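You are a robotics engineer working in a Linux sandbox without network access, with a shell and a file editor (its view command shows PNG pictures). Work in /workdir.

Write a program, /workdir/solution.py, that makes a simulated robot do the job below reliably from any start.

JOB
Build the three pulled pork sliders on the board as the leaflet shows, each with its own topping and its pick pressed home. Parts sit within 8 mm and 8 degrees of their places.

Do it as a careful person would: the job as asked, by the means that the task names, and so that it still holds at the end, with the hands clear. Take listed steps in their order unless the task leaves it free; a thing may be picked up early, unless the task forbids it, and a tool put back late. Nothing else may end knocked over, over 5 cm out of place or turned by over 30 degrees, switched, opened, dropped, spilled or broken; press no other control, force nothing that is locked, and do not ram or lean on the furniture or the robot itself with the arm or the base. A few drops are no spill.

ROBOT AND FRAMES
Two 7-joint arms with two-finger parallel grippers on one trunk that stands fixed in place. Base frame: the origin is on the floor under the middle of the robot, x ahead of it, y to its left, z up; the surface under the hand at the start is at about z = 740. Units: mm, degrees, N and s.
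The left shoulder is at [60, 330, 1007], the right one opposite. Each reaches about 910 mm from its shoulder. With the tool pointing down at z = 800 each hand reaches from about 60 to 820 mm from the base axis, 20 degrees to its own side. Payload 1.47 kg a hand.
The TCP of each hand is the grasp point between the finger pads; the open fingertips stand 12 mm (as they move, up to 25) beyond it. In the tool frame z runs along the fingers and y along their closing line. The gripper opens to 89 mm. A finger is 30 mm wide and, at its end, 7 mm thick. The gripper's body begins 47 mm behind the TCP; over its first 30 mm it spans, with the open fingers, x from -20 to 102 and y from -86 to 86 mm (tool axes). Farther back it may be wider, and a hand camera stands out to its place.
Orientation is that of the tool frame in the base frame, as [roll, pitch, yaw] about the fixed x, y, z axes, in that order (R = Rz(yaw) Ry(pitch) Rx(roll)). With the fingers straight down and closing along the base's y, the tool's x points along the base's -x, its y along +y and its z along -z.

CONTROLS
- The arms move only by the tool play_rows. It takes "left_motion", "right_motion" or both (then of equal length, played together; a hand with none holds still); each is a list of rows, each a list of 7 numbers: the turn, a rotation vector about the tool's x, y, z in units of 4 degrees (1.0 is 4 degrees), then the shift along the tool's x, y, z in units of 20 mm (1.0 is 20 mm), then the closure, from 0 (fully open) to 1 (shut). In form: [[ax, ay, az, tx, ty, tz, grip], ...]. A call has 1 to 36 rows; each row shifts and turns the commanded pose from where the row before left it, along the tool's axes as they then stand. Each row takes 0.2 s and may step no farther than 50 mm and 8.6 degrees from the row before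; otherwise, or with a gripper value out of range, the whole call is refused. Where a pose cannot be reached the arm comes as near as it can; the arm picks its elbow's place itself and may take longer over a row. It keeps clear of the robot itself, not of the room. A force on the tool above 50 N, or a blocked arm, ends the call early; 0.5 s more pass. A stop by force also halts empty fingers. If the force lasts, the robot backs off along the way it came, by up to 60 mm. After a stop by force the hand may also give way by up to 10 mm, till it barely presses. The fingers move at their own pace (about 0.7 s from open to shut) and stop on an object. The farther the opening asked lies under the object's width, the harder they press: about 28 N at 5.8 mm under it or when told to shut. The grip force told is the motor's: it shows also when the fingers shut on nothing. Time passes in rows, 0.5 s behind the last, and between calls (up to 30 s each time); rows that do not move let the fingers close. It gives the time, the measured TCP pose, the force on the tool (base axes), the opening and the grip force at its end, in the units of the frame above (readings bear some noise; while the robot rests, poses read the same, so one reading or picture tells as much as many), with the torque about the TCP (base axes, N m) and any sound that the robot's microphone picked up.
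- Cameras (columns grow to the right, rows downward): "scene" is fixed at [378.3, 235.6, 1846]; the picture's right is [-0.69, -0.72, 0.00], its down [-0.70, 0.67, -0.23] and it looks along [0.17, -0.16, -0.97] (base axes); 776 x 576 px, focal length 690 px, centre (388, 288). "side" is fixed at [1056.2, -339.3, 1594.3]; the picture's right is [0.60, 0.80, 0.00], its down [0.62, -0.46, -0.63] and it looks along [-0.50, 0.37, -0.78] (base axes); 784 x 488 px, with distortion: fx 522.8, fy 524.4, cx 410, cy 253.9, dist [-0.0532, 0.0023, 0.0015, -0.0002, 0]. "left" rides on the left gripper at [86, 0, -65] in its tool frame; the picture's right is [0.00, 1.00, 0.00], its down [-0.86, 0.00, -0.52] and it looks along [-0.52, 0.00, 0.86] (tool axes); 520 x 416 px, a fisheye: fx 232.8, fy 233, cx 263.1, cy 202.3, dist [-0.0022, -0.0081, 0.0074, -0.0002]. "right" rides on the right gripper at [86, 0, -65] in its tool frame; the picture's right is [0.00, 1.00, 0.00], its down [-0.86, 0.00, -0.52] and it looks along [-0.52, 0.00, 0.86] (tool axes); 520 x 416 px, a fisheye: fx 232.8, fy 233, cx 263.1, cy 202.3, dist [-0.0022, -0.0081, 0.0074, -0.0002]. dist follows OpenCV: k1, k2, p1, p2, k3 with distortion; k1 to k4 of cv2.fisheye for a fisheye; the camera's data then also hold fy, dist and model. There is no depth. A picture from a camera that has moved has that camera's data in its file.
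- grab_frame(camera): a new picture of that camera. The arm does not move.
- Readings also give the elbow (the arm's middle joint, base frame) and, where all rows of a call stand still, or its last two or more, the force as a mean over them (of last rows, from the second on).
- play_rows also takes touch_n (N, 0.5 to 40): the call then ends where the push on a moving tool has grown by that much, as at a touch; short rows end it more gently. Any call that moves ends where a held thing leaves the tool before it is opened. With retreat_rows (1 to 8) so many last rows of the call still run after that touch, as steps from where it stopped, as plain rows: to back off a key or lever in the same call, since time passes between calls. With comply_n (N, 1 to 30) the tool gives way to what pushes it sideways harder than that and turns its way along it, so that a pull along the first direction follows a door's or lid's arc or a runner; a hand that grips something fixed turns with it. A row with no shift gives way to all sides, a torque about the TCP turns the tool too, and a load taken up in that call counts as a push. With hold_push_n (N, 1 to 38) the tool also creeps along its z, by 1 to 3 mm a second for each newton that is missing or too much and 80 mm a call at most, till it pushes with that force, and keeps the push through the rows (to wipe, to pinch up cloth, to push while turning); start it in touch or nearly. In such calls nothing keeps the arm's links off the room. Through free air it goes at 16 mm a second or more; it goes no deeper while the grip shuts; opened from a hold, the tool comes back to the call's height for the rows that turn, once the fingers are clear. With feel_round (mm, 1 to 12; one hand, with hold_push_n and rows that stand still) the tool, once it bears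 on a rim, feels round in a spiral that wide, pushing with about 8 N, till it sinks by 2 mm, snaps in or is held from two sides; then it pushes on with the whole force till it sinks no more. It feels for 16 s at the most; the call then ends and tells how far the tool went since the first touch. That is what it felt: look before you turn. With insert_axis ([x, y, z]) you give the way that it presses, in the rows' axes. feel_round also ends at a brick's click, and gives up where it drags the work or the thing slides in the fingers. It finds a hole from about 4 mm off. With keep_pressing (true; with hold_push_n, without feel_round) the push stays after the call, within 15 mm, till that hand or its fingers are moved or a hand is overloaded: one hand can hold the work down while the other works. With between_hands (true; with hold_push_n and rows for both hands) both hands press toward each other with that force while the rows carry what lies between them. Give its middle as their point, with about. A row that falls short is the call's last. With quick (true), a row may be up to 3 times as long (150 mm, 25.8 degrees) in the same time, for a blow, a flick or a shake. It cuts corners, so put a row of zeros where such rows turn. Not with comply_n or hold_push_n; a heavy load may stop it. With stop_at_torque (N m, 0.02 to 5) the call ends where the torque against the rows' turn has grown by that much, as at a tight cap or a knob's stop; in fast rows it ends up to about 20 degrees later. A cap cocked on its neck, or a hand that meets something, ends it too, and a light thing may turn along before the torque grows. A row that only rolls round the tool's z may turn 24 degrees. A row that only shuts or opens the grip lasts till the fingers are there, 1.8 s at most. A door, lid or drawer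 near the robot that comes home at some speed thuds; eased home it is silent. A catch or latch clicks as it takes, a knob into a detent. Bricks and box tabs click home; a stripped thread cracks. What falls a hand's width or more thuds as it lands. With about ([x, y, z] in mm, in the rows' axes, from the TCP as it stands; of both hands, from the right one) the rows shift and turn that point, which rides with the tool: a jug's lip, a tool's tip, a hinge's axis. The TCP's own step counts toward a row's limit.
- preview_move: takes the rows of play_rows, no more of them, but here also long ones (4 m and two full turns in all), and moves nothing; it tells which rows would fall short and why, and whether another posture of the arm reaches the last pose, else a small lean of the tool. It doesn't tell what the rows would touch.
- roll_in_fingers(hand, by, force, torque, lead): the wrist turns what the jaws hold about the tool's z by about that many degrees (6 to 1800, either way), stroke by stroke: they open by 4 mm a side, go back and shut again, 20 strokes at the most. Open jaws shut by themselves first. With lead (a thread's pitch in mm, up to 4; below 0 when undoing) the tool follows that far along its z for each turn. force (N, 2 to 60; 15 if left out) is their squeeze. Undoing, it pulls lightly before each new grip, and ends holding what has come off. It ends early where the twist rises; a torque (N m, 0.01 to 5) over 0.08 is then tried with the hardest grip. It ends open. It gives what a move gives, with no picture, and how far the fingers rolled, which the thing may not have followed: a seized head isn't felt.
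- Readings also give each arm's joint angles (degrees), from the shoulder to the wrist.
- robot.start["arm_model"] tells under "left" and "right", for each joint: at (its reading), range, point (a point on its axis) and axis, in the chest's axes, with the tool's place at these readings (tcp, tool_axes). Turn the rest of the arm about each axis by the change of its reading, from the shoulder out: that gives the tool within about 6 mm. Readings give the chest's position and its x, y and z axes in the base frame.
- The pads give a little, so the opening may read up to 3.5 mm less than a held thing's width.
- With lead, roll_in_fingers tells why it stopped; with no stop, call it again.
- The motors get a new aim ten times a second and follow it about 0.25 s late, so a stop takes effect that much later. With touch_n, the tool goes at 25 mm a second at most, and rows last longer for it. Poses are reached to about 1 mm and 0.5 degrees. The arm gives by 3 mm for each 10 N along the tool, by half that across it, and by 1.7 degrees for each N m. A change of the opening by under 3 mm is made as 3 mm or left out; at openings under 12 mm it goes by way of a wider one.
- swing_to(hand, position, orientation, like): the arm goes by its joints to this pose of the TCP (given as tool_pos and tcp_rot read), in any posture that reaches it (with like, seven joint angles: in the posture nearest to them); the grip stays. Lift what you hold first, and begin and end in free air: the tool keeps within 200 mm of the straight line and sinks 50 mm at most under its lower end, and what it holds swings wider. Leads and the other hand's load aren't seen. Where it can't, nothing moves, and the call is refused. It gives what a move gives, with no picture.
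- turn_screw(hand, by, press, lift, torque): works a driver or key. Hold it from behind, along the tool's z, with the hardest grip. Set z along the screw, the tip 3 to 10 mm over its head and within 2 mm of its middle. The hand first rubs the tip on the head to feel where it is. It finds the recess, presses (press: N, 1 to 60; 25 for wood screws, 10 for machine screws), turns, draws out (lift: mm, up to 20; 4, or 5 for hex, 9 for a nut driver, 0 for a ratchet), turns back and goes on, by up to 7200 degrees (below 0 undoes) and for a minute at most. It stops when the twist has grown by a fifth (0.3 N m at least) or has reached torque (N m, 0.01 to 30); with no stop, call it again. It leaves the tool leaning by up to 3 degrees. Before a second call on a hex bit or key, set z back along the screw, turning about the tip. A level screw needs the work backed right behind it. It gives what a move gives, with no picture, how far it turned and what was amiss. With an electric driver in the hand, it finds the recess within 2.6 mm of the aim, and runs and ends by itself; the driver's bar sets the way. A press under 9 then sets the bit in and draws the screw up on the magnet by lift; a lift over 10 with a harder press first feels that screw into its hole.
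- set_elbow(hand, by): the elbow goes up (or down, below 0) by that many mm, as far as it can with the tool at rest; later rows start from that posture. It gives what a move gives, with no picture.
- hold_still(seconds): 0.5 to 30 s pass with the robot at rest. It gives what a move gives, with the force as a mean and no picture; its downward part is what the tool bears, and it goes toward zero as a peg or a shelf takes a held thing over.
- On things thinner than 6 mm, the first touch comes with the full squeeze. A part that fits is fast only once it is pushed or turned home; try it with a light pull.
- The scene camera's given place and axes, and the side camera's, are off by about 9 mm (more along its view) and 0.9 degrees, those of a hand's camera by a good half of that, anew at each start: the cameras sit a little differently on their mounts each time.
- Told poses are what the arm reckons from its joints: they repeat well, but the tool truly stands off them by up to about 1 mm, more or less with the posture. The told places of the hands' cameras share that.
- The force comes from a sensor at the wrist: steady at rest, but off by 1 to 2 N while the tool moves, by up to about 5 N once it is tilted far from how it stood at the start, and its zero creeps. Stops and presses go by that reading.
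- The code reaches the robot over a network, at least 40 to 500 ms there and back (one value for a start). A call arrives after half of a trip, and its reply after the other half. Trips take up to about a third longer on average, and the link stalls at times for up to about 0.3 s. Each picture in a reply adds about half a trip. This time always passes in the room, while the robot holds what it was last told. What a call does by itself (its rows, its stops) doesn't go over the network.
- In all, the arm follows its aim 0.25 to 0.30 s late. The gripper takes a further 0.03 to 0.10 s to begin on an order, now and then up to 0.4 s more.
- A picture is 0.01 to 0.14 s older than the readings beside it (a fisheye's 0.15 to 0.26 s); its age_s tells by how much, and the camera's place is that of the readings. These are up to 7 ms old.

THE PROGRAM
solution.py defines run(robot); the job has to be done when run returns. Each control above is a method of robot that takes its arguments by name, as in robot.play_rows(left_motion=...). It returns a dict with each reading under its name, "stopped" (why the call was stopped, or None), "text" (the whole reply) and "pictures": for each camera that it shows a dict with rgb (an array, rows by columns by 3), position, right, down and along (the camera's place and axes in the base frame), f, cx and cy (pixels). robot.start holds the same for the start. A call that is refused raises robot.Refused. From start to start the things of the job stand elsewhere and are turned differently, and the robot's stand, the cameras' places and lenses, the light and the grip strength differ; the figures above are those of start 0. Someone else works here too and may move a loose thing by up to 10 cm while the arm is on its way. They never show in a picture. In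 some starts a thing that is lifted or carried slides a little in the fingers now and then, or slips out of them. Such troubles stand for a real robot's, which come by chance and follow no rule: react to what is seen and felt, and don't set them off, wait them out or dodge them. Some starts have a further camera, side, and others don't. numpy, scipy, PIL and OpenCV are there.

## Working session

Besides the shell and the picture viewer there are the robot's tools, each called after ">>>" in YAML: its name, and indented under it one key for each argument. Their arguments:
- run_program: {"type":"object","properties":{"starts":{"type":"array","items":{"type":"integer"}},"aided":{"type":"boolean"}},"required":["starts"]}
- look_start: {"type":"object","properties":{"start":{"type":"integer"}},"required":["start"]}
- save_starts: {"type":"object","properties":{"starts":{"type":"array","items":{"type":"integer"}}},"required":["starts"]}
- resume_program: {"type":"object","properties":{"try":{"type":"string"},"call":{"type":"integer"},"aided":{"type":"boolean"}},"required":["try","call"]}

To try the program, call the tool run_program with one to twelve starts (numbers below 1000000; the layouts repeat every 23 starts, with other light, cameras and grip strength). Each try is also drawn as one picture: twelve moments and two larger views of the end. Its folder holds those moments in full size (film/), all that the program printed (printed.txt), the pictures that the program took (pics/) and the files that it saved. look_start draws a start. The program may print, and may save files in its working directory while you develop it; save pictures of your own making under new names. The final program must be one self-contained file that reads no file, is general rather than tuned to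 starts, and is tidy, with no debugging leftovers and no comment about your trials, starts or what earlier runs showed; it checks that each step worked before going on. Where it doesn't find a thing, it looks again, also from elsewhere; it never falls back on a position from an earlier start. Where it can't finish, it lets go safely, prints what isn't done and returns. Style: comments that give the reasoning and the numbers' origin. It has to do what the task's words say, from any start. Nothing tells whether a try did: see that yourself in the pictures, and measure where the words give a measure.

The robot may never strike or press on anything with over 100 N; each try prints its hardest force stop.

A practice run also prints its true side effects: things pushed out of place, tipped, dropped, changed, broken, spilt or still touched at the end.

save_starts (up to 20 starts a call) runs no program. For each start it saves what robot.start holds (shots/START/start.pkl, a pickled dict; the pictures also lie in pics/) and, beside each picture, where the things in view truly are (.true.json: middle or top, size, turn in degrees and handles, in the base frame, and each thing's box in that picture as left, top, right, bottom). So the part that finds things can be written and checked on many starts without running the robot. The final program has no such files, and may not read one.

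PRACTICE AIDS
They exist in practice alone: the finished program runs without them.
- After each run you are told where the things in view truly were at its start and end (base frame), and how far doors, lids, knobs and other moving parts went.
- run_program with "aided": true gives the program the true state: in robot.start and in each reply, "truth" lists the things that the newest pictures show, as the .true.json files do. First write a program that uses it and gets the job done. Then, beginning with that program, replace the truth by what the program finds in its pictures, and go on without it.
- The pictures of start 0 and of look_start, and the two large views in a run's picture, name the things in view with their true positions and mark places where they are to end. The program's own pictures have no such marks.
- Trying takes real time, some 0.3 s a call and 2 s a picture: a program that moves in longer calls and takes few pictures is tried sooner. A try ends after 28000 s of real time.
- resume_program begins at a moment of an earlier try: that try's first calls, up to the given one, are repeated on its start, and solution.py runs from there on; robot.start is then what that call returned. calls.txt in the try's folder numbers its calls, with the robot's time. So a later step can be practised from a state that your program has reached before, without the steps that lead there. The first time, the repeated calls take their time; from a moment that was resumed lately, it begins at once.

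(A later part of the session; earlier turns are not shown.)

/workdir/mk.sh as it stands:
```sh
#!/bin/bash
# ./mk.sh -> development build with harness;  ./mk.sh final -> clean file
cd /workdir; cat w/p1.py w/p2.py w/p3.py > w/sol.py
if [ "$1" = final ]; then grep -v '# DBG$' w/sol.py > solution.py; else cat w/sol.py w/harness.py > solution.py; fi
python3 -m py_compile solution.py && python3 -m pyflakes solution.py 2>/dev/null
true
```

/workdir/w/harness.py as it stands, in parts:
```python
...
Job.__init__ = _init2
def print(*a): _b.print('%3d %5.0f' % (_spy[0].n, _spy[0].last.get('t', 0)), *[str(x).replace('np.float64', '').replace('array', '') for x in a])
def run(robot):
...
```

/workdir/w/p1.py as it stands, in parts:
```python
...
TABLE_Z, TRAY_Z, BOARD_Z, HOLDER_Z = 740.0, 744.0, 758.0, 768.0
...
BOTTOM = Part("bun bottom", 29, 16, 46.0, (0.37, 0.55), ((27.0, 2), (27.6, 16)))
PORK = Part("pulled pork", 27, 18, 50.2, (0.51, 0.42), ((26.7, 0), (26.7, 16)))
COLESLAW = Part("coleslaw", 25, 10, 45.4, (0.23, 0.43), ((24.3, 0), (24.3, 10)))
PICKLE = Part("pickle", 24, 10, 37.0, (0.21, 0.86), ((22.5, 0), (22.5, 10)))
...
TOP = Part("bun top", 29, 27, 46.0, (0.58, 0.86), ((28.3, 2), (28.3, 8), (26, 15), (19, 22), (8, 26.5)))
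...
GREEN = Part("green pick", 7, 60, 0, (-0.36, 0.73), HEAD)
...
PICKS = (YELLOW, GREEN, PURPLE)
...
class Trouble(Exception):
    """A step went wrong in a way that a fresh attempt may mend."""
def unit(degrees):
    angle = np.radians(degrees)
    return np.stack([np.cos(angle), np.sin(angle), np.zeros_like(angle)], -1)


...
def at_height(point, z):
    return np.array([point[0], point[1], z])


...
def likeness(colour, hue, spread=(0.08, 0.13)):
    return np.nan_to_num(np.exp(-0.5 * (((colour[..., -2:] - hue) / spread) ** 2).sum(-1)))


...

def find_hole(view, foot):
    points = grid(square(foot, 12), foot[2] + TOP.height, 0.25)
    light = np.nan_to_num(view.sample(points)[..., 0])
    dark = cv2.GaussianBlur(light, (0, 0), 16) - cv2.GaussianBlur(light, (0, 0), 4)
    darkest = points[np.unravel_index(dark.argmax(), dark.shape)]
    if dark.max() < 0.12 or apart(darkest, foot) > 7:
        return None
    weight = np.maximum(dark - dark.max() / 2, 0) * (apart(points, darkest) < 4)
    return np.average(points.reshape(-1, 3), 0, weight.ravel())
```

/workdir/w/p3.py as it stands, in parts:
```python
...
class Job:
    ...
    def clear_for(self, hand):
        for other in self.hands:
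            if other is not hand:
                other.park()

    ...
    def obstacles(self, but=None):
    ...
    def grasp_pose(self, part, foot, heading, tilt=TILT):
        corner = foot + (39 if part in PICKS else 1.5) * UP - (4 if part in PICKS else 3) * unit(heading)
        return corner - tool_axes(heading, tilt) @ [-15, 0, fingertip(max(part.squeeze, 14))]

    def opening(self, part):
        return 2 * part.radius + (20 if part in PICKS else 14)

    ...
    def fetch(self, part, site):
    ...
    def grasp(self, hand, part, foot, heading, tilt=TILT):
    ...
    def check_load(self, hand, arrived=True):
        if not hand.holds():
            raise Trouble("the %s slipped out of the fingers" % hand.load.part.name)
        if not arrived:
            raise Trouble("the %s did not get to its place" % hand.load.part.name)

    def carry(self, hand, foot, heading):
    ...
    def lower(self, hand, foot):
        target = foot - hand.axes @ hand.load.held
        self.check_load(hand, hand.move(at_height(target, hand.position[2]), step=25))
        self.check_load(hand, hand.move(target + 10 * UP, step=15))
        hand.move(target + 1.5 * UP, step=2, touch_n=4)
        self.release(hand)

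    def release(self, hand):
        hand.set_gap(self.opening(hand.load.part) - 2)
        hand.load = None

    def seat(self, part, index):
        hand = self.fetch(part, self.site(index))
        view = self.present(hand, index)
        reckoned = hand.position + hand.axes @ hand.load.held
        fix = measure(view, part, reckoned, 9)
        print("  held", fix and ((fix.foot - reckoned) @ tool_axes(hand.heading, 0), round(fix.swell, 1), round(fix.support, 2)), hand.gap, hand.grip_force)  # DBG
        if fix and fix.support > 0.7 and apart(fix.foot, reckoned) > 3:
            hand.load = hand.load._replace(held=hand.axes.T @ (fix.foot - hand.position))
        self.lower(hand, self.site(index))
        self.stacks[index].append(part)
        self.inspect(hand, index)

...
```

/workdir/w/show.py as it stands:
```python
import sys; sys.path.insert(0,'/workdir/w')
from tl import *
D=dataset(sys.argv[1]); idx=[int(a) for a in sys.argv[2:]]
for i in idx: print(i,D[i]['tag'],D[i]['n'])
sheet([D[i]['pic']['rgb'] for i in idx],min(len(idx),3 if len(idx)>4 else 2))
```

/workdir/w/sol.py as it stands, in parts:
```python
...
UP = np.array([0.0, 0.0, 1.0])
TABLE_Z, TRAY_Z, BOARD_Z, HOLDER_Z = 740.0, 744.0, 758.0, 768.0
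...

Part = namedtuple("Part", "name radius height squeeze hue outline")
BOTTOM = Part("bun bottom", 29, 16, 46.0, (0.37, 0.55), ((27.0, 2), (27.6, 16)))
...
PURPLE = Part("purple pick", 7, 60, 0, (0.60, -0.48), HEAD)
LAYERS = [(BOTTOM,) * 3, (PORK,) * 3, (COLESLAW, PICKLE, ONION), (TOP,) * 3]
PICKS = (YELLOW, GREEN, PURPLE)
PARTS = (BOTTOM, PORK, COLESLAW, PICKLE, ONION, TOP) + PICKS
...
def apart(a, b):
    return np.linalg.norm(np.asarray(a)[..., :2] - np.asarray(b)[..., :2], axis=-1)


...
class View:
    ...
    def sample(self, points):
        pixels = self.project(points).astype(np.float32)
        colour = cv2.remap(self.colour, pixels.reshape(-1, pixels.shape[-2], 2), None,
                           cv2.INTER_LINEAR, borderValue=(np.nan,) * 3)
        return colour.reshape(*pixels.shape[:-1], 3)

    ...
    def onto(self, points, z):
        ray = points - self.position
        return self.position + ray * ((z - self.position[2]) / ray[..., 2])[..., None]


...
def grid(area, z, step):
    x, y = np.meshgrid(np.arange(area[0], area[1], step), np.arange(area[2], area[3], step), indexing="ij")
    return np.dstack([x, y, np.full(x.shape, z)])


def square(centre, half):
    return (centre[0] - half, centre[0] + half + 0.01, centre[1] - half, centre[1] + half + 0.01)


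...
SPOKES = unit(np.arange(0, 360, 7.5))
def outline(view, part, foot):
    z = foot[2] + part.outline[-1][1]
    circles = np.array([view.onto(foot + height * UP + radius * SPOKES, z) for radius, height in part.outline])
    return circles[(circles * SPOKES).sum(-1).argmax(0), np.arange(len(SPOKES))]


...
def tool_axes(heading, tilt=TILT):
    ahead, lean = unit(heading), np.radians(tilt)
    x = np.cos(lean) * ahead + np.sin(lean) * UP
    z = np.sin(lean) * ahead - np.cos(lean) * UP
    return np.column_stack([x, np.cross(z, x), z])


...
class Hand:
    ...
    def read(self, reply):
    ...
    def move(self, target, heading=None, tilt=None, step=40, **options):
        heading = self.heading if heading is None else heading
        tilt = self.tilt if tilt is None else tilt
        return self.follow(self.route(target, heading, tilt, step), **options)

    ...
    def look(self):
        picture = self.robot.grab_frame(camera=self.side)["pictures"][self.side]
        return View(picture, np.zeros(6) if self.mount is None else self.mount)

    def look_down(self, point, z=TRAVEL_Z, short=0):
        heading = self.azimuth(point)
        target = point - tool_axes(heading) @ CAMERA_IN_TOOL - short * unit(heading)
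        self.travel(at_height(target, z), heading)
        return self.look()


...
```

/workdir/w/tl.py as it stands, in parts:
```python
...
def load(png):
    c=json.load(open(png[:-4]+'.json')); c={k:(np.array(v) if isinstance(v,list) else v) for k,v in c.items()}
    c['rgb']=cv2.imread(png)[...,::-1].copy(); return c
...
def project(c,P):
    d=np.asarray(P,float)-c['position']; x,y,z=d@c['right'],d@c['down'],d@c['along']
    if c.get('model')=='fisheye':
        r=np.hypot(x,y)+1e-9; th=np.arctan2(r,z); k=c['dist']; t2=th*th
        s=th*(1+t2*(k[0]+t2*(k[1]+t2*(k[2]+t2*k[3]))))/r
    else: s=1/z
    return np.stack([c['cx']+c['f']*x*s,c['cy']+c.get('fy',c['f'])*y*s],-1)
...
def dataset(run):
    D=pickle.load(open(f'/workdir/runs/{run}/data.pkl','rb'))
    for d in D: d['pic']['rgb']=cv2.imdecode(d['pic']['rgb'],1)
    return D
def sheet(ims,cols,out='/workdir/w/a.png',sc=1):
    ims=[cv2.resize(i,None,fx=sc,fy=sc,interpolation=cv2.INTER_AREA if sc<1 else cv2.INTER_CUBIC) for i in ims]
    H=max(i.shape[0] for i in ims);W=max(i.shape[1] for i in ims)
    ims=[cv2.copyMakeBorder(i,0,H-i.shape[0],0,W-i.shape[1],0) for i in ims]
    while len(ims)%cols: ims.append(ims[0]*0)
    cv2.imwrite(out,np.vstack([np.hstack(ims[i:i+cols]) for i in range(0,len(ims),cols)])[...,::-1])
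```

>>> resume_program:
  try: "020_start12"
  call: 37
  aided: true

```text
start 12: the program ran to its end; ended at 250 s after 134 calls; force stops 0; side effects: none; picture: runs/025_start12/film.png
truly, at the start (base frame, mm): slider board middle [559.0, 111.0, 749.0], turned -156.0 degrees; bun bottom middle [548.0, 463.0, 752.0], turned -68.0 degrees; pulled pork portion middle [667.0, -151.0, 753.0], turned -83.0 degrees; coleslaw portion middle [453.0, -193.0, 749.0], turned -85.0 degrees; bun top middle [635.0, 499.0, 757.0], turned -68.0 degrees; bun bottom middle [580.0, 385.0, 752.0], turned -68.0 degrees; pulled pork portion middle [678.0, -235.0, 753.0], turned -83.0 degrees; pickle slice middle [459.0, -271.0, 749.0], turned -85.0 degrees; bun top middle [667.0, 420.0, 757.0], turned -68.0 degrees; bun bottom middle [612.0, 306.0, 752.0], turned -68.0 degrees; pulled pork portion middle [689.0, -319.0, 753.0], turned -83.0 degrees; onion slice middle [447.0, -116.0, 749.0], turned -85.0 degrees; bun top middle [699.0, 341.0, 757.0], turned -68.0 degrees; yellow pick middle [768.0, 14.0, 777.0], turned -98.0 degrees; green pick middle [761.0, -30.0, 777.0], turned -98.0 degrees; purple pick middle [774.0, 59.0, 777.0], turned -98.0 degrees
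truly, at the end (base frame, mm): slider board middle [559.0, 111.0, 749.0], turned -156.0 degrees; bun bottom middle [459.0, 574.0, 748.0], turned -50.0 degrees; pulled pork portion middle [667.0, -151.0, 753.0], turned -83.0 degrees; coleslaw portion middle [453.0, -193.0, 749.0], turned -85.0 degrees; bun top middle [635.0, 499.0, 757.0], turned -68.0 degrees; bun bottom middle [580.0, 385.0, 752.0], turned -68.0 degrees; pulled pork portion middle [678.0, -235.0, 753.0], turned -83.0 degrees; pickle slice middle [476.0, -494.0, 745.0], turned -116.0 degrees; bun top middle [667.0, 420.0, 757.0], turned -68.0 degrees; bun bottom middle [612.0, 306.0, 752.0], turned -68.0 degrees; pulled pork portion middle [541.0, -434.0, 766.0], turned -102.0 degrees; onion slice middle [447.0, -116.0, 749.0], turned -85.0 degrees; bun top middle [699.0, 341.0, 757.0], turned -68.0 degrees; yellow pick middle [768.0, 14.0, 777.0], turned -98.0 degrees; green pick middle [761.0, -30.0, 777.0], turned -98.0 degrees; purple pick middle [774.0, 59.0, 777.0], turned -98.0 degrees
                                                                                                                                                                                                                                                                                                                                                                                                                                                                                                                                                                                                                                                                                                                                                                                                                                                                                                                                                                                                                                                                                                                                                                                                                                                                                                                                                                       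                                                                                                                                                                                                                                                                                                                                                                                                                                                                                                                                                                                                                                                                                                                                                                                                                                                                                                                                                                                                                                                                                                                                                                                                                           .
```

```bash
cd /workdir && cut -c1-130 runs/025_start12/printed.txt | grep -v '~' | head -70
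```

```text
 44    72   found pulled pork [ 688.  -319.4  741.4] on 744.0 miss 0.5 swell -0.1 support 0.85
 46    76   grip 52.5 4.6 [-0.9  0.1  0.3]
 53    87   grip 52.5 5.2 [-1.  -0.2  0.2]
 55    91 pitch True 52.0 5.0 [-0.2  0.1 -0.9]
 56    93 down True [ 0.1 -0.2 -0.5]
 57    94 down True 52.5 5.1 [-0.2 -0.6  2.9]
 59    96 roll True 52.0 4.9 [-0.7  0.1  5. ]
 60    96 [([546.0, -435.0, 768.0], 101)]
 65   103 TRUTH [([541.0, -434.0, 766.0], 90)]
 74   112   found bun bottom [547.5 463.6 742.9] on 744.0 miss 0.2 swell -1.1 support 1.00
 76   117   grip 48.4 4.5 [-0.9 -0.2  1.8]
 83   127   grip 48.1 4.6 [-1.4  0.8  1.1]
 85   132 pitch True 48.1 4.5 [ 1.3 -0.1  0.6]
 86   133 down True [ 1.1 -0.2  0.2]
 87   135 down False 48.1 5.1 [1.8 0.  6.8]
 89   137 roll False 48.1 5.1 [ 1.6 -0.5  1.6]
 90   137 [([455.0, 576.0, 766.0], 127)]
 95   144 TRUTH [([461.0, 580.0, 748.0], 180)]
100   152   grip 48.1 4.6 [-0.7  0.3  0.3]
107   161   grip 48.4 3.7 [-1.4  0.8  0.7]
109   166 pitch True 48.4 3.5 [1.3 0.1 0.5]
110   167 down True [ 1.2 -0.1  0.3]
111   169 down False 48.9 4.7 [ 2.1 -0.3  6.2]
113   171 roll False 48.1 4.2 [1.1 0.3 0.7]
114   171 [([449.0, 572.0, 762.0], 43)]
119   177 TRUTH [([459.0, 574.0, 748.0], 0)]
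125   185   found pickle [ 459.2 -271.3  745.5] on 744.0 miss 0.8 swell 1.3 support 0.96
127   188   grip 38.7 5.4 [-0.6  0.4  0.8]
134   199   grip 39.3 3.5 [-0.2 -0.1  0.9]
136   203 pitch True 39.3 3.6 [-0.1 -0.2 -0.7]
137   205 down True [ 0.2 -0.1 -0.6]
138   206 down True 39.3 3.7 [ 1.2 -0.4  5.1]
140   209 roll True 39.5 4.3 [ 0.3 -0.1  0.6]
141   209 [([461.0, -488.0, 759.0], 138)]
146   215 TRUTH [([469.0, -490.0, 745.0], 180)]
151   222   grip 40.0 5.6 [-0.5 -0.7  1.7]
158   232   grip 39.5 5.1 [0.  0.1 1.1]
160   236 pitch True 39.5 5.3 [ 0.  -0.2 -0.4]
161   238 down True [ 0.2 -0.4  0. ]
162   239 down True 39.5 5.0 [-0.2  0.   4.1]
164   241 roll True 39.5 5.3 [ 0.1 -0.4  0.2]
165   241 [([466.0, -490.0, 760.0], 46)]
170   248 TRUTH [([476.0, -494.0, 745.0], 0)]
170   248 Stopped because end.
170   248 Not done: bun bottom on slider 1, bun bottom on slider 2, bun bottom on slider 3, pulled pork on slider 1, pulled pork o
171   250 mounts [[-3.95, -4.92, 7.5, 0.36, -0.04, 0.06], [4.05, 0.41, -9.79, 0.56, -0.75, -0.6]]
                                                                                                                                  
```

```bash
cd /workdir && python3 - <<'E'
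import sys; sys.path.insert(0,'/workdir/w')
from tl import *
ims=[]
for run,sel in (('025_start12',((3,'pork'),(4,'pork'),(5,'pork'),(6,'pork'))),('024_start12',((11,'bun top'),(12,'bun top'),(20,'bun bottom'),(21,'bun bottom')))):
  D=dataset(run); print([(i,d['tag'][1],d['n']) for i,d in enumerate(D)])
  for i,n in sel:
    d=D[i]; p=d['pic']; c=max([t for t in d['truth'] if n in t['name']],key=lambda t:t['tilt'])['centre']; u,v=project(p,np.array(c,float)).astype(int)
    ims.append(cv2.copyMakeBorder(p['rgb'],100,100,100,100,0)[v:v+200,u:u+200])
sheet(ims,4,sc=1.3)
E
```

```text
[(0, 'build', 38), (1, 'look_down', 41), (2, 'sight', 44), (3, '_flip', 58), (4, '_flip', 60), (5, 'look_down', 65), (6, '_extra', 67), (7, 'look_down', 71), (8, 'sight', 74), (9, '_flip', 88), (10, '_flip', 90), (11, 'look_down', 95), (12, '_extra', 97), (13, '_flip', 112), (14, '_flip', 114), (15, 'look_down', 119), (16, 'look_down', 122), (17, 'sight', 125), (18, '_flip', 139), (19, '_flip', 141), (20, 'look_down', 146), (21, '_extra', 148), (22, '_flip', 163), (23, '_flip', 165), (24, 'look_down', 170)]
[(0, 'build', 38), (1, 'look_down', 41), (2, 'sight', 44), (3, '_flip', 51), (4, '_flip', 53), (5, 'look_down', 58), (6, '_extra', 60), (7, 'look_down', 64), (8, 'sight', 67), (9, '_flip', 74), (10, '_flip', 76), (11, 'look_down', 81), (12, '_extra', 83), (13, '_flip', 91), (14, '_flip', 93), (15, 'look_down', 98), (16, 'look_down', 100), (17, 'sight', 103), (18, '_flip', 110), (19, '_flip', 112), (20, 'look_down', 117), (21, '_extra', 119), (22, '_flip', 127), (23, '_flip', 129), (24, 'look_down', 136)]
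```

View /workdir/w/a.png

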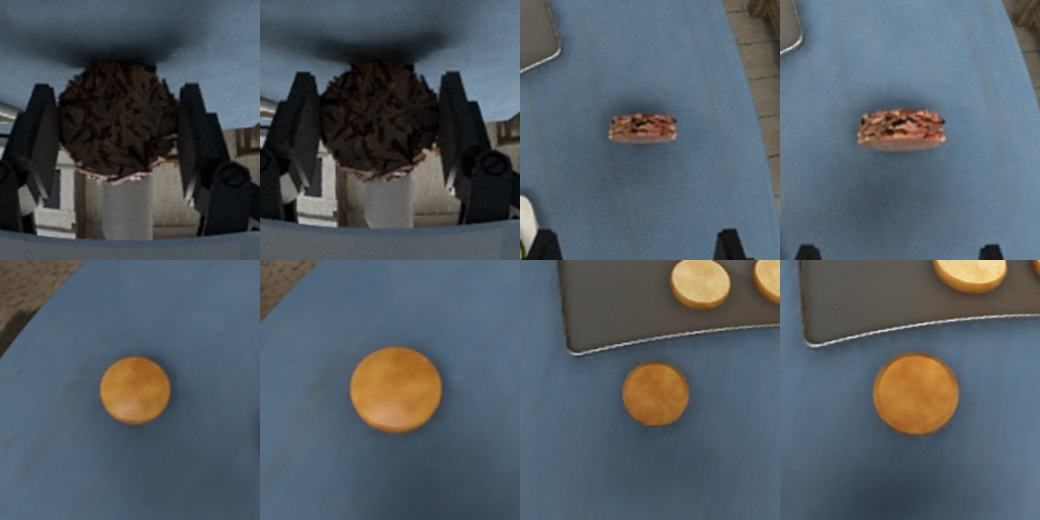

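```bash
cd /workdir && cat > w/t11.py <<'E'
import sys; sys.path.insert(0,'/workdir/w')
from tl import *
from sol import *
import os,collections
R=collections.defaultdict(list)
for run in sorted(os.listdir('/workdir/runs')):
    if run[:3] not in ('012','013','015','020','023','024','025') or not os.path.exists(f'/workdir/runs/{run}/data.pkl'): continue
    for d in dataset(run):
        if d['cam']=='scene' or d['mount'] is None or d['tag'][1] not in ('sight','look_down','_extra'): continue
        v=None
        for t in d['truth']:
            part=next((p for p in PARTS[:6] if p.name in t['name']),None)
            if part is None or t['centre'][2]>762 or 10<t['tilt']<170: continue
            if apart(t['centre'],d['pic']['position'])>70: continue
            v=v or View(d['pic'],d['mount']); c=np.array(t['centre'])+part.height/2*UP
            pts=grid(square(c,30),c[2],0.5); col=v.sample(pts); core=apart(pts,c)<0.75*part.radius
            col=np.nan_to_num(col)
            band=cv2.GaussianBlur(col,(0,0),1.2)-cv2.GaussianBlur(col,(0,0),4)
            R[part.name,'down' if t['tilt']>90 else 'up','far' if v.position[2]>990 else 'near'].append([*col[core].mean(0),*band[core].std(0)])
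np.set_printoptions(precision=3)
for k in sorted(R):
    a=np.array(R[k]); print(k,len(a),'hue',a[:,1:3].mean(0).round(2),a[:,1:3].std(0).round(2),'tex',a[:,3:].min(0),np.median(a[:,3:],0),a[:,3:].max(0))
E
./mk.sh; python3 w/t11.py
```

```text
('bun bottom', 'down', 'far') 2 hue [0.6  0.93] [0.   0.02] tex [0.012 0.006 0.008] [0.013 0.006 0.008] [0.013 0.006 0.009]
('bun bottom', 'down', 'near') 2 hue [0.6  0.95] [0. 0.] tex [0.013 0.006 0.01 ] [0.014 0.006 0.01 ] [0.014 0.006 0.011]
('bun bottom', 'up', 'far') 92 hue [0.37 0.56] [0.01 0.02] tex [0.007 0.003 0.005] [0.009 0.004 0.007] [0.011 0.005 0.008]
('bun bottom', 'up', 'near') 88 hue [0.39 0.56] [0.01 0.01] tex [0.01  0.004 0.007] [0.012 0.005 0.008] [0.014 0.006 0.01 ]
('bun top', 'up', 'far') 71 hue [0.59 0.83] [0.01 0.02] tex [0.024 0.006 0.014] [0.033 0.008 0.017] [0.042 0.015 0.026]
('bun top', 'up', 'near') 150 hue [0.57 0.8 ] [0.01 0.05] tex [0.034 0.012 0.022] [0.044 0.016 0.032] [0.064 0.019 0.039]
('coleslaw', 'down', 'far') 2 hue [0.23 0.45] [0.01 0.  ] tex [0.011 0.009 0.01 ] [0.012 0.01  0.011] [0.013 0.011 0.012]
('coleslaw', 'down', 'near') 2 hue [0.23 0.47] [0.01 0.02] tex [0.012 0.011 0.013] [0.014 0.014 0.014] [0.016 0.017 0.016]
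('coleslaw', 'up', 'far') 32 hue [0.24 0.43] [0.   0.01] tex [0.009 0.005 0.009] [0.025 0.011 0.019] [0.033 0.015 0.024]
('coleslaw', 'up', 'near') 26 hue [0.24 0.45] [0.   0.01] tex [0.034 0.019 0.027] [0.044 0.023 0.036] [0.052 0.027 0.042]
('onion', 'down', 'far') 1 hue [ 1.09 -0.5 ] [0. 0.] tex [0.007 0.012 0.009] [0.007 0.012 0.009] [0.007 0.012 0.009]
('onion', 'down', 'near') 1 hue [ 1.13 -0.53] [0. 0.] tex [0.007 0.012 0.009] [0.007 0.012 0.009] [0.007 0.012 0.009]
('onion', 'up', 'far') 32 hue [0.37 0.07] [0.01 0.02] tex [0.008 0.005 0.004] [0.034 0.01  0.007] [0.051 0.016 0.02 ]
('onion', 'up', 'near') 25 hue [0.37 0.07] [0.01 0.01] tex [0.053 0.019 0.014] [0.076 0.03  0.021] [0.099 0.045 0.034]
('pickle', 'down', 'far') 3 hue [-0.02  1.29] [0.   0.05] tex [0.019 0.005 0.023] [0.021 0.005 0.024] [0.022 0.006 0.025]
('pickle', 'down', 'near') 2 hue [-0.02  1.34] [0.   0.02] tex [0.022 0.005 0.019] [0.022 0.006 0.02 ] [0.022 0.006 0.02 ]
('pickle', 'up', 'far') 36 hue [0.2  0.95] [0.   0.02] tex [0.021 0.003 0.029] [0.026 0.004 0.034] [0.029 0.005 0.037]
('pickle', 'up', 'near') 27 hue [0.2  0.93] [0.   0.03] tex [0.033 0.005 0.035] [0.038 0.006 0.041] [0.042 0.009 0.046]
('pulled pork', 'up', 'far') 105 hue [0.53 0.42] [0.01 0.01] tex [0.061 0.02  0.011] [0.1   0.034 0.024] [0.123 0.044 0.032]
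('pulled pork', 'up', 'near') 95 hue [0.53 0.4 ] [0.02 0.02] tex [0.107 0.035 0.015] [0.148 0.051 0.03 ] [0.175 0.065 0.043]
```

```bash
cd /workdir && python3 - <<'E'
p=open('w/p3.py').read()
p=p.replace("- (4 if part in PICKS else 3) * unit(heading)","- (4 if part in PICKS else (45 - tilt) / 5) * unit(heading)")
p=p.replace('''    def seat(self, part, index):''','''    def free_spot(self, hand):
        view = hand.look_down(hand.shoulder + 420 * unit(0) + TABLE_Z * UP, 990)
        things = self.obstacles()
        offsets = grid((-150, 151, -60, 61), 0, 10)

        def clutter(spot):
            points = spot + offsets[..., :2] @ unit(hand.azimuth(spot) + np.array([0, 90]))
            covered = likeness(view.sample(points), (0, 0), (0.12, 0.18)) < 0.3
            crowded = (apart(points[..., None, :], things) < things[:, 2] + 30).any(-1)
            return (covered * np.where(np.abs(offsets[..., 0]) < 65, 10, 1) + 10 * crowded).sum()
        spots = [hand.shoulder + reach * unit(azimuth) + TABLE_Z * UP
                 for reach in (410, 440, 470, 500, 530) for azimuth in range(-56, 57, 4)]
        print("  free spot", min(spots, key=clutter).round(), min(map(clutter, spots)))  # DBG
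        return min(spots, key=clutter)

    def tip(self, hand, spot, tilt, lean):
        part, held = hand.load[:2]
        centre = held + part.height / 2 * UP @ hand.axes
        target = spot - tool_axes(hand.heading, tilt) @ centre
        self.check_load(hand, hand.move(at_height(hand.position, max(hand.position[2], TABLE_Z + 70))))
        self.check_load(hand, hand.move(target + 55 * UP, tilt=tilt))
        hand.move(target + (centre_height(part, lean) + 0.5) * UP, step=4, touch_n=3)
        self.release(hand)

    def turn_over(self, hand, spot):
        part = hand.load.part
        self.carry(hand, spot + 15 * UP, hand.azimuth(spot))
        self.lower(hand, spot)
        self.grasp(hand, part, spot, hand.heading, 60)
        self.tip(hand, spot, -30, 90)
        self.grasp(hand, part, spot + (part.radius - part.height / 2) * UP, hand.heading, 60)
        self.tip(hand, spot, 0, 30)

    def seat(self, part, index):''')
open('w/p3.py','w').write(p)
p=open('w/p1.py').read()
p=p.replace('''def find_hole(''','''def centre_height(part, lean):
    return part.radius * np.abs(np.sin(np.radians(lean))) + part.height / 2 * np.abs(np.cos(np.radians(lean)))


def find_hole(''')
open('w/p1.py','w').write(p)
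E
cat > w/x3.py <<'E'
def _truth(self, hand, part, spot_):
    hand.look_down(spot_, short=20)
    ts = sorted([t for t in _spy[0].data[-1]['truth'] if (part.name in t['name'])], key=lambda t: apart(t['centre'], spot_))
    print('TRUTH', [(t['centre'], t['tilt']) for t in ts[:1]])
    return ts[0] if ts else None

def _extra(self):
    for part in (PORK, PICKLE, TOP, COLESLAW, BOTTOM):
        hand = self.hands[part not in (TOP, BOTTOM)]
        self.clear_for(hand)
        spot_ = self.free_spot(hand)
        hand = self.fetch(part, spot_)
        self.turn_over(hand, spot_)
        t = _truth(self, hand, part, spot_)
        foot = at_height(t['centre'], TABLE_Z); self.loose.append((part, foot)); hand.asked_gap = self.opening(part)
        hand.move(self.grasp_pose(part, foot, hand.heading) + (part.height + 22) * UP); hand.look()
        self.loose[-1] = (GREEN, foot)
    raise Trouble('end')
E
python3 w/res.py 020_start12 37 w/x3.py
```

```text
(no output)
```

>>> resume_program:
  try: "020_start12"
  call: 37
  aided: true

```text
start 12: the program ran to its end; ended at 162 s after 60 calls; force stops 0; side effects: none; picture: runs/026_start12/film.png
truly, at the start (base frame, mm): slider board middle [559.0, 111.0, 749.0], turned -156.0 degrees; bun bottom middle [548.0, 463.0, 752.0], turned -68.0 degrees; pulled pork portion middle [667.0, -151.0, 753.0], turned -83.0 degrees; coleslaw portion middle [453.0, -193.0, 749.0], turned -85.0 degrees; bun top middle [635.0, 499.0, 757.0], turned -68.0 degrees; bun bottom middle [580.0, 385.0, 752.0], turned -68.0 degrees; pulled pork portion middle [678.0, -235.0, 753.0], turned -83.0 degrees; pickle slice middle [459.0, -271.0, 749.0], turned -85.0 degrees; bun top middle [667.0, 420.0, 757.0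], turned -68.0 degrees; bun bottom middle [612.0, 306.0, 752.0], turned -68.0 degrees; pulled pork portion middle [689.0, -319.0, 753.0], turned -83.0 degrees; onion slice middle [447.0, -116.0, 749.0], turned -85.0 degrees; bun top middle [699.0, 341.0, 757.0], turned -68.0 degrees; yellow pick middle [768.0, 14.0, 777.0], turned -98.0 degrees; green pick middle [761.0, -30.0, 777.0], turned -98.0 degrees; purple pick middle [774.0, 59.0, 777.0], turned -98.0 degrees
truly, at the end (base frame, mm): slider board middle [559.0, 111.0, 749.0], turned -156.0 degrees; bun bottom middle [548.0, 463.0, 752.0], turned -68.0 degrees; pulled pork portion middle [667.0, -151.0, 753.0], turned -83.0 degrees; coleslaw portion middle [453.0, -193.0, 749.0], turned -85.0 degrees; bun top middle [635.0, 499.0, 757.0], turned -68.0 degrees; bun bottom middle [580.0, 385.0, 752.0], turned -68.0 degrees; pulled pork portion middle [678.0, -235.0, 753.0], turned -83.0 degrees; pickle slice middle [337.0, 84.0, 745.0], turned -25.0 degrees; bun top middle [667.0, 420.0, 757.0], turned -68.0 degrees; bun bottom middle [612.0, 306.0, 752.0], turned -68.0 degrees; pulled pork portion middle [454.0, -415.0, 749.0], turned -114.0 degrees; onion slice middle [447.0, -116.0, 749.0], turned -85.0 degrees; bun top middle [699.0, 341.0, 757.0], turned -68.0 degrees; yellow pick middle [768.0, 14.0, 777.0], turned -98.0 degrees; green pick middle [761.0, -30.0, 777.0], turned -98.0 degrees; purple pick middle [774.0, 59.0, 777.0], turned -98.0 degrees
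                                                                                                                                                                                                                                                                                                                                                                                                                                                                                                                                                                                                                                                                                                                                                                                                                                                                                                                                                                                                                                                                                                                                                                                                                                                                                                                                                                                                                                                                                                                                                                                                                                                                                                                                                                                                                                                                                                                                                                                                                                                                                                                                                                                                                                                                                                                                                                                                                                                                                                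                                                                                                  .
```

```bash
cd /workdir && cut -c1-130 runs/026_start12/printed.txt | grep -v '~' | head -70
```

```text
 41    69   free spot [ 461. -415.  740.] 0
 46    74   found pulled pork [ 688.7 -319.2  744.6] on 744.0 miss 0.2 swell -0.1 support 0.94
 48    79   grip 52.5 4.7 [-0.3  0.   0.4]
 55    90   grip 52.5 5.4 [-0.7  0.2 -0.3]
 58    97    >> stopped in row 9 (right hand): the force on the tool changed by as much as  (52.5, 4.7, [477.8, -418.9, 778.5])
 61   103   grip 51.5 5.0 [-0.1  0.  -0.2]
 68   113 TRUTH [([454.0, -415.0, 749.0], 180)]
 73   119   free spot [323.  60. 740.] 48
 78   125   found pickle [ 458.8 -271.3  745.6] on 744.0 miss 0.3 swell 1.4 support 0.92
 80   128   grip 38.7 4.2 [-0.3  0.4  1.3]
 87   141   grip 39.3 5.1 [ 0.2 -0.6  2.3]
 90   148    >> stopped in row 9 (right hand): the force on the tool changed by as much as  (39.3, 5.2, [336.0, 78.3, 776.6])
 93   154   settling 36.9 0.1
 94   155   settling 36.9 0.0
 95   156   settling 36.9 0.1
 95   156   grip 36.9 0.1 [-0.5  0.3 -0.1]
 95   156 Stopped because the fingers did not get a clean hold of the pickle.
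 95   156 Not done: bun bottom on slider 1, bun bottom on slider 2, bun bottom on slider 3, pulled pork on slider 1, pulled pork o
 97   162 mounts [[-3.95, -4.92, 7.5, 0.36, -0.04, 0.06], [4.05, 0.41, -9.79, 0.56, -0.75, -0.6]]
                                                                                                                                  
```

```bash
cd /workdir && sed -i "s/('012','013','015','020','023','024','025')/('024','026')/" w/t11.py && sed -i "s/t\['centre'\]\[2\]>762/t['centre'][2]>762 or t['tilt']<170/; s/>70: continue/>100: continue/; s/not in ('sight','look_down','_extra')/not in ('sight','look_down','_extra','_truth')/" w/t11.py && python3 w/t11.py; python3 w/show.py 026_start12 1 5 6 10
```

```text
('bun bottom', 'down', 'far') 1 hue [0.61 0.94] [0. 0.] tex [0.012 0.006 0.009] [0.012 0.006 0.009] [0.012 0.006 0.009]
('bun bottom', 'down', 'near') 1 hue [0.6  0.95] [0. 0.] tex [0.013 0.006 0.01 ] [0.013 0.006 0.01 ] [0.013 0.006 0.01 ]
('bun top', 'down', 'far') 1 hue [0.58 0.9 ] [0. 0.] tex [0.01  0.005 0.008] [0.01  0.005 0.008] [0.01  0.005 0.008]
('bun top', 'down', 'near') 1 hue [0.58 0.93] [0. 0.] tex [0.011 0.005 0.009] [0.011 0.005 0.009] [0.011 0.005 0.009]
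('pulled pork', 'down', 'far') 2 hue [0.48 0.37] [0.02 0.03] tex [0.01  0.004 0.003] [0.013 0.006 0.004] [0.016 0.007 0.005]
('pulled pork', 'down', 'near') 1 hue [0.51 0.39] [0. 0.] tex [0.022 0.009 0.008] [0.022 0.009 0.008] [0.022 0.009 0.008]
1 ['look', 'look_down', 'free_spot', '_extra'] 41
5 ['look', '_extra', '_prepare', 'build'] 70
6 ['look', 'look_down', 'free_spot', '_extra'] 73Traceback (most recent call last):
  File "/workdir/w/show.py", line 4, in <module>
    for i in idx: print(i,D[i]['tag'],D[i]['n'])
                          ~^^^
IndexError: list index out of range
```

View /workdir/w/a.png

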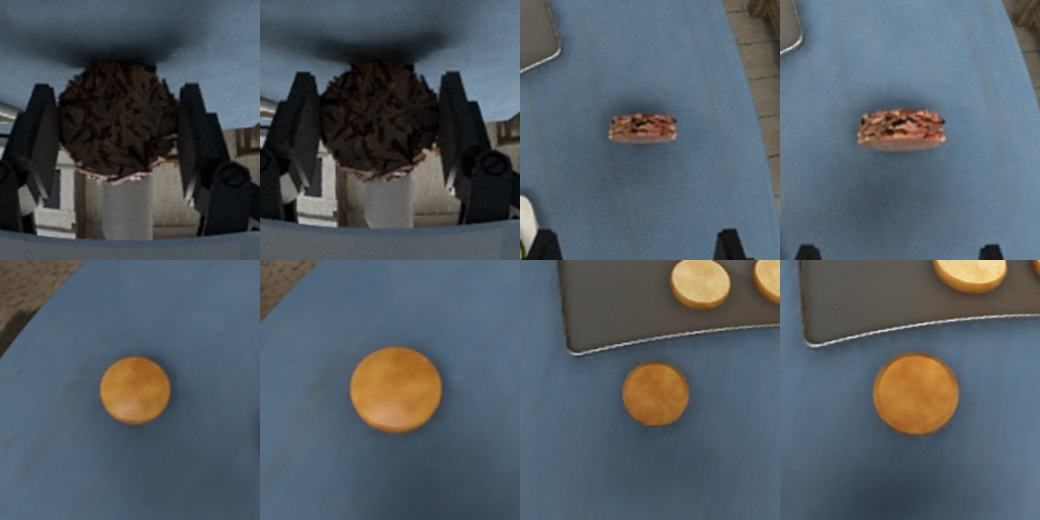

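```bash
cd /workdir && cp w/p1.py w/p1.bak && cp w/p2.py w/p2.bak && cp w/p3.py w/p3.bak && python3 - <<'E'
p=open('w/p1.py').read()
a=p.index('Part = namedtuple'); b=p.index('LAYERS =')
p=p[:a]+'''Part = namedtuple("Part", "name radius height squeeze hue back grain outline")
BOTTOM = Part("bun bottom", 29, 16, 46.5, (0.37, 0.55), (0.60, 0.94), 0.0, ((27.0, 2), (27.6, 16)))
PORK = Part("pulled pork", 27, 18, 50.4, (0.51, 0.42), (0.50, 0.38), 0.12, ((26.7, 0), (26.7, 16)))
COLESLAW = Part("coleslaw", 25, 10, 45.2, (0.23, 0.43), (0.23, 0.45), 0.044, ((24.3, 0), (24.3, 10)))
PICKLE = Part("pickle", 24, 10, 37.0, (0.21, 0.86), (-0.02, 1.30), 0.038, ((22.5, 0), (22.5, 10)))
ONION = Part("onion", 25, 10, 45.6, (0.36, 0.08), (1.10, -0.50), 0.076, ((24.3, 0), (24.3, 10)))
TOP = Part("bun top", 29, 27, 46.5, (0.58, 0.86), (0.58, 0.92), 0.044, ((28.3, 2), (28.3, 8), (26, 15), (19, 22), (8, 26.5)))
HEAD = ((4.8, 46), (5.9, 49), (5.9, 56), (4.3, 60))
YELLOW = Part("yellow pick", 7, 60, 0, (0.39, 1.42), None, 0, HEAD)
GREEN = Part("green pick", 7, 60, 0, (-0.36, 0.73), None, 0, HEAD)
PURPLE = Part("purple pick", 7, 60, 0, (0.60, -0.48), None, 0, HEAD)
'''+p[b:]
p=p.replace('''def find_hole(''','''def normalised(vectors):
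    return vectors / (np.linalg.norm(vectors, axis=-1, keepdims=True) + 1e-9)


def either_side(colour, part, slack=1.0):
    return np.maximum(*(likeness(colour, hue, slack * (0.07 + 0.1 * np.abs(hue)) * [1, 1.5]) for hue in (part.hue, part.back)))


def rim_score(view, part, poses):
    centres, axes = poses[:, None, :3], poses[:, None, 3:]
    sight = normalised(centres - view.position)
    first = normalised(np.cross(axes, sight))
    spokes = SPOKES[1::2, :1] * first + SPOKES[1::2, 1:2] * np.cross(axes, first)
    face = -np.sign((spokes * sight).sum(-1, keepdims=True) * (axes * sight).sum(-1, keepdims=True))
    arms = part.outline[0][0] * spokes + face * min(part.height, 18) / 2 * axes
    outward = normalised(arms - (arms * sight).sum(-1, keepdims=True) * sight)
    core, inner, outer = (view.sample(centres + arm) for arm in (0.55 * arms, arms - 2 * outward, arms + 2 * outward))
    edge = np.nan_to_num(np.linalg.norm((inner - outer) * [0.5, 2, 1.5], axis=-1))
    return (edge / (edge + 0.2) * either_side(inner, part, 1.5)).mean(1) * np.sqrt(either_side(core, part).mean(1))


def fit_tumbled(views, part, centre):
    random = np.random.default_rng(0)
    poses = np.r_[centre, UP][None]
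    for spread in np.geomspace(1, 0.04, 12):
        trials = random.choice(poses, 1200) + spread * random.normal(size=(1200, 6)) * np.repeat([12, 0.7], 3)
        trials[:, 3:] = normalised(trials[:, 3:] * np.sign(trials[:, 5:]))
        trials[:, 2] = np.maximum(trials[:, 2], TABLE_Z - 2 + centre_height(part, np.degrees(np.arccos(trials[:, 5]))))
        trials = np.vstack([poses, trials])
        score = np.mean([rim_score(view, part, trials) for view in views], 0)
        poses = trials[np.argsort(-score)[:30]]
    return poses[0, :3], poses[0, 3:], score.max()


def spot_tumbled(view, part, area, taken):
    points = grid(area, BOARD_Z + 4, 3)
    score = cv2.GaussianBlur(either_side(cv2.blur(np.nan_to_num(view.sample(points)), (3, 3)), part), (0, 0), 3)
    for centre in taken:
        score[apart(view.onto(points, centre[2]), centre) < part.radius] = 0
    tops = (score > 0.3) & (score == cv2.dilate(score, np.ones((15, 15), np.uint8)))
    fits = [fit_tumbled([view], part, point) for point in points[tops][np.argsort(-score[tops])][:8]]
    fits = [fit for fit in fits if all(apart(view.onto(fit[0], centre[2]), centre) > 15 for centre in taken)]
    return max(fits, key=lambda fit: fit[2], default=None)


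def face_up(view, part, foot):
    points = grid(square(foot, 30), foot[2] + part.height, 0.5)
    colour, core = np.nan_to_num(view.sample(points)), apart(points, foot) < 0.7 * part.radius
    if apart(part.hue, part.back) > 0.3:
        hue = colour[core].mean(0)[1:]
        return apart(hue, part.hue) < apart(hue, part.back)
    grain = cv2.GaussianBlur(colour[..., 0], (0, 0), 1.2) - cv2.GaussianBlur(colour[..., 0], (0, 0), 4)
    print("  grain %.3f" % grain[core].std())  # DBG
    return grain[core].std() > 0.55 * part.grain


def find_hole(''')
open('w/p1.py','w').write(p)
E
./mk.sh; cat > w/t12.py <<'E'
import sys; sys.path.insert(0,'/workdir/w')
from tl import *
from sol import *
import time
for run,i,n in (('012_start3',48,PICKLE),('015_start13',48,PICKLE),('015_start7',42,COLESLAW),('020_start7',42,COLESLAW),('020_start7',43,COLESLAW),('020_start7',39,COLESLAW),('015_start13',64,PORK),('015_start13',70,PORK),('025_start12',5,PORK),('026_start12',4,PORK),('023_start12',17,ONION),('020_start15',39,COLESLAW),('024_start12',20,BOTTOM),('024_start12',11,TOP)):
    d=dataset(run)[i]; v=View(d['pic'],d['mount']); ts=sorted([t for t in d['truth'] if n.name in t['name']],key=lambda t:-t['tilt'])
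    t0=time.time(); f=spot_tumbled(v,n,square(v.position,200),[np.array(t['centre']) for t in ts[1:]])
    print(run,i,n.name,ts[0]['centre'],ts[0]['tilt'],'|',f and (f[0]-ts[0]['centre'],round(np.degrees(np.arccos(f[1][2]))),round(f[2],2)),'%.1fs'%(time.time()-t0),end='')
    f=spot_tumbled(v,n,square(v.position,200),[np.array(t['centre']) for t in ts]); print('  decoy',f and (f[0].round(),round(f[2],2)))
E
python3 w/t12.py | sed 's/np.float64//g; s/array//g'
```

```text
012_start3 48 pickle [449.0, -102.0, 745.0] 180 | (([-1. ,  0.3, -0.4]), 4, (0.71)) 0.4s  decoy None
015_start13 48 pickle [473.0, 41.0, 779.0] 53 | (([ 2.7,  0.5, -3.9]), 56, (0.6)) 0.3s  decoy None
015_start7 42 coleslaw [607.0, -75.0, 745.0] 180 | (([-0.4,  1.3,  1.4]), 7, (0.72)) 1.9s  decoy (([ 523., -182.,  769.]), (0.23))
020_start7 42 coleslaw [566.0, -60.0, 758.0] 39 | (([ 1.1, -0.3,  0.5]), 42, (0.63)) 2.0s  decoy (([ 523., -188.,  776.]), (0.22))
020_start7 43 coleslaw [566.0, -60.0, 758.0] 39 | (([ 0.9, -0.2, -0. ]), 40, (0.63)) 2.7s  decoy (([446., -34., 781.]), (0.21))
020_start7 39 coleslaw [574.0, -206.0, 758.0] 6 | (([0.2, 2.4, 7.2]), 37, (0.65)) 2.4s  decoy (([ 530., -359.,  807.]), (0.24))
015_start13 64 pulled pork [405.0, 123.0, 760.0] 27 | (([3. , 0.6, 4.6]), 51, (0.64)) 1.2s  decoy (([625., 149., 764.]), (0.37))
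015_start13 70 pulled pork [504.0, 167.0, 761.0] 30 | (([ 2.6,  0.1, -4.1]), 8, (0.6)) 1.9s  decoy (([593., 114., 771.]), (0.38))
025_start12 5 pulled pork [541.0, -434.0, 766.0] 90 | (([2.4, 0.9, 0.3]), 77, (0.46)) 2.3s  decoy (([ 430., -611.,  785.]), (0.33))
026_start12 4 pulled pork [454.0, -415.0, 749.0] 180 | (([-0.2,  0.5,  3.5]), 8, (0.7)) 2.0s  decoy (([ 587., -633.,  813.]), (0.31))
023_start12 17 onion [457.0, -418.0, 745.0] 180 | (([-3.1,  2.6, 11.5]), 35, (0.67)) 0.9s  decoy (([ 304., -253.,  769.]), (0.25))
020_start15 39 coleslaw [536.0, -226.0, 754.0] 13 | (([0.3, 1. , 0.1]), 19, (0.6)) 2.5s  decoy (([ 652., -180.,  777.]), (0.22))
024_start12 20 bun bottom [462.0, 405.0, 748.0] 180 | (([-1.5,  0.5,  2.5]), 7, (0.84)) 1.6s  decoy (([449., 610., 750.]), (0.7))
024_start12 11 bun top [454.0, 613.0, 753.0] 180 | (([ 0.7, -0.9,  6.6]), 17, (0.74)) 0.8s  decoy (([557., 403., 769.]), (0.22))
```

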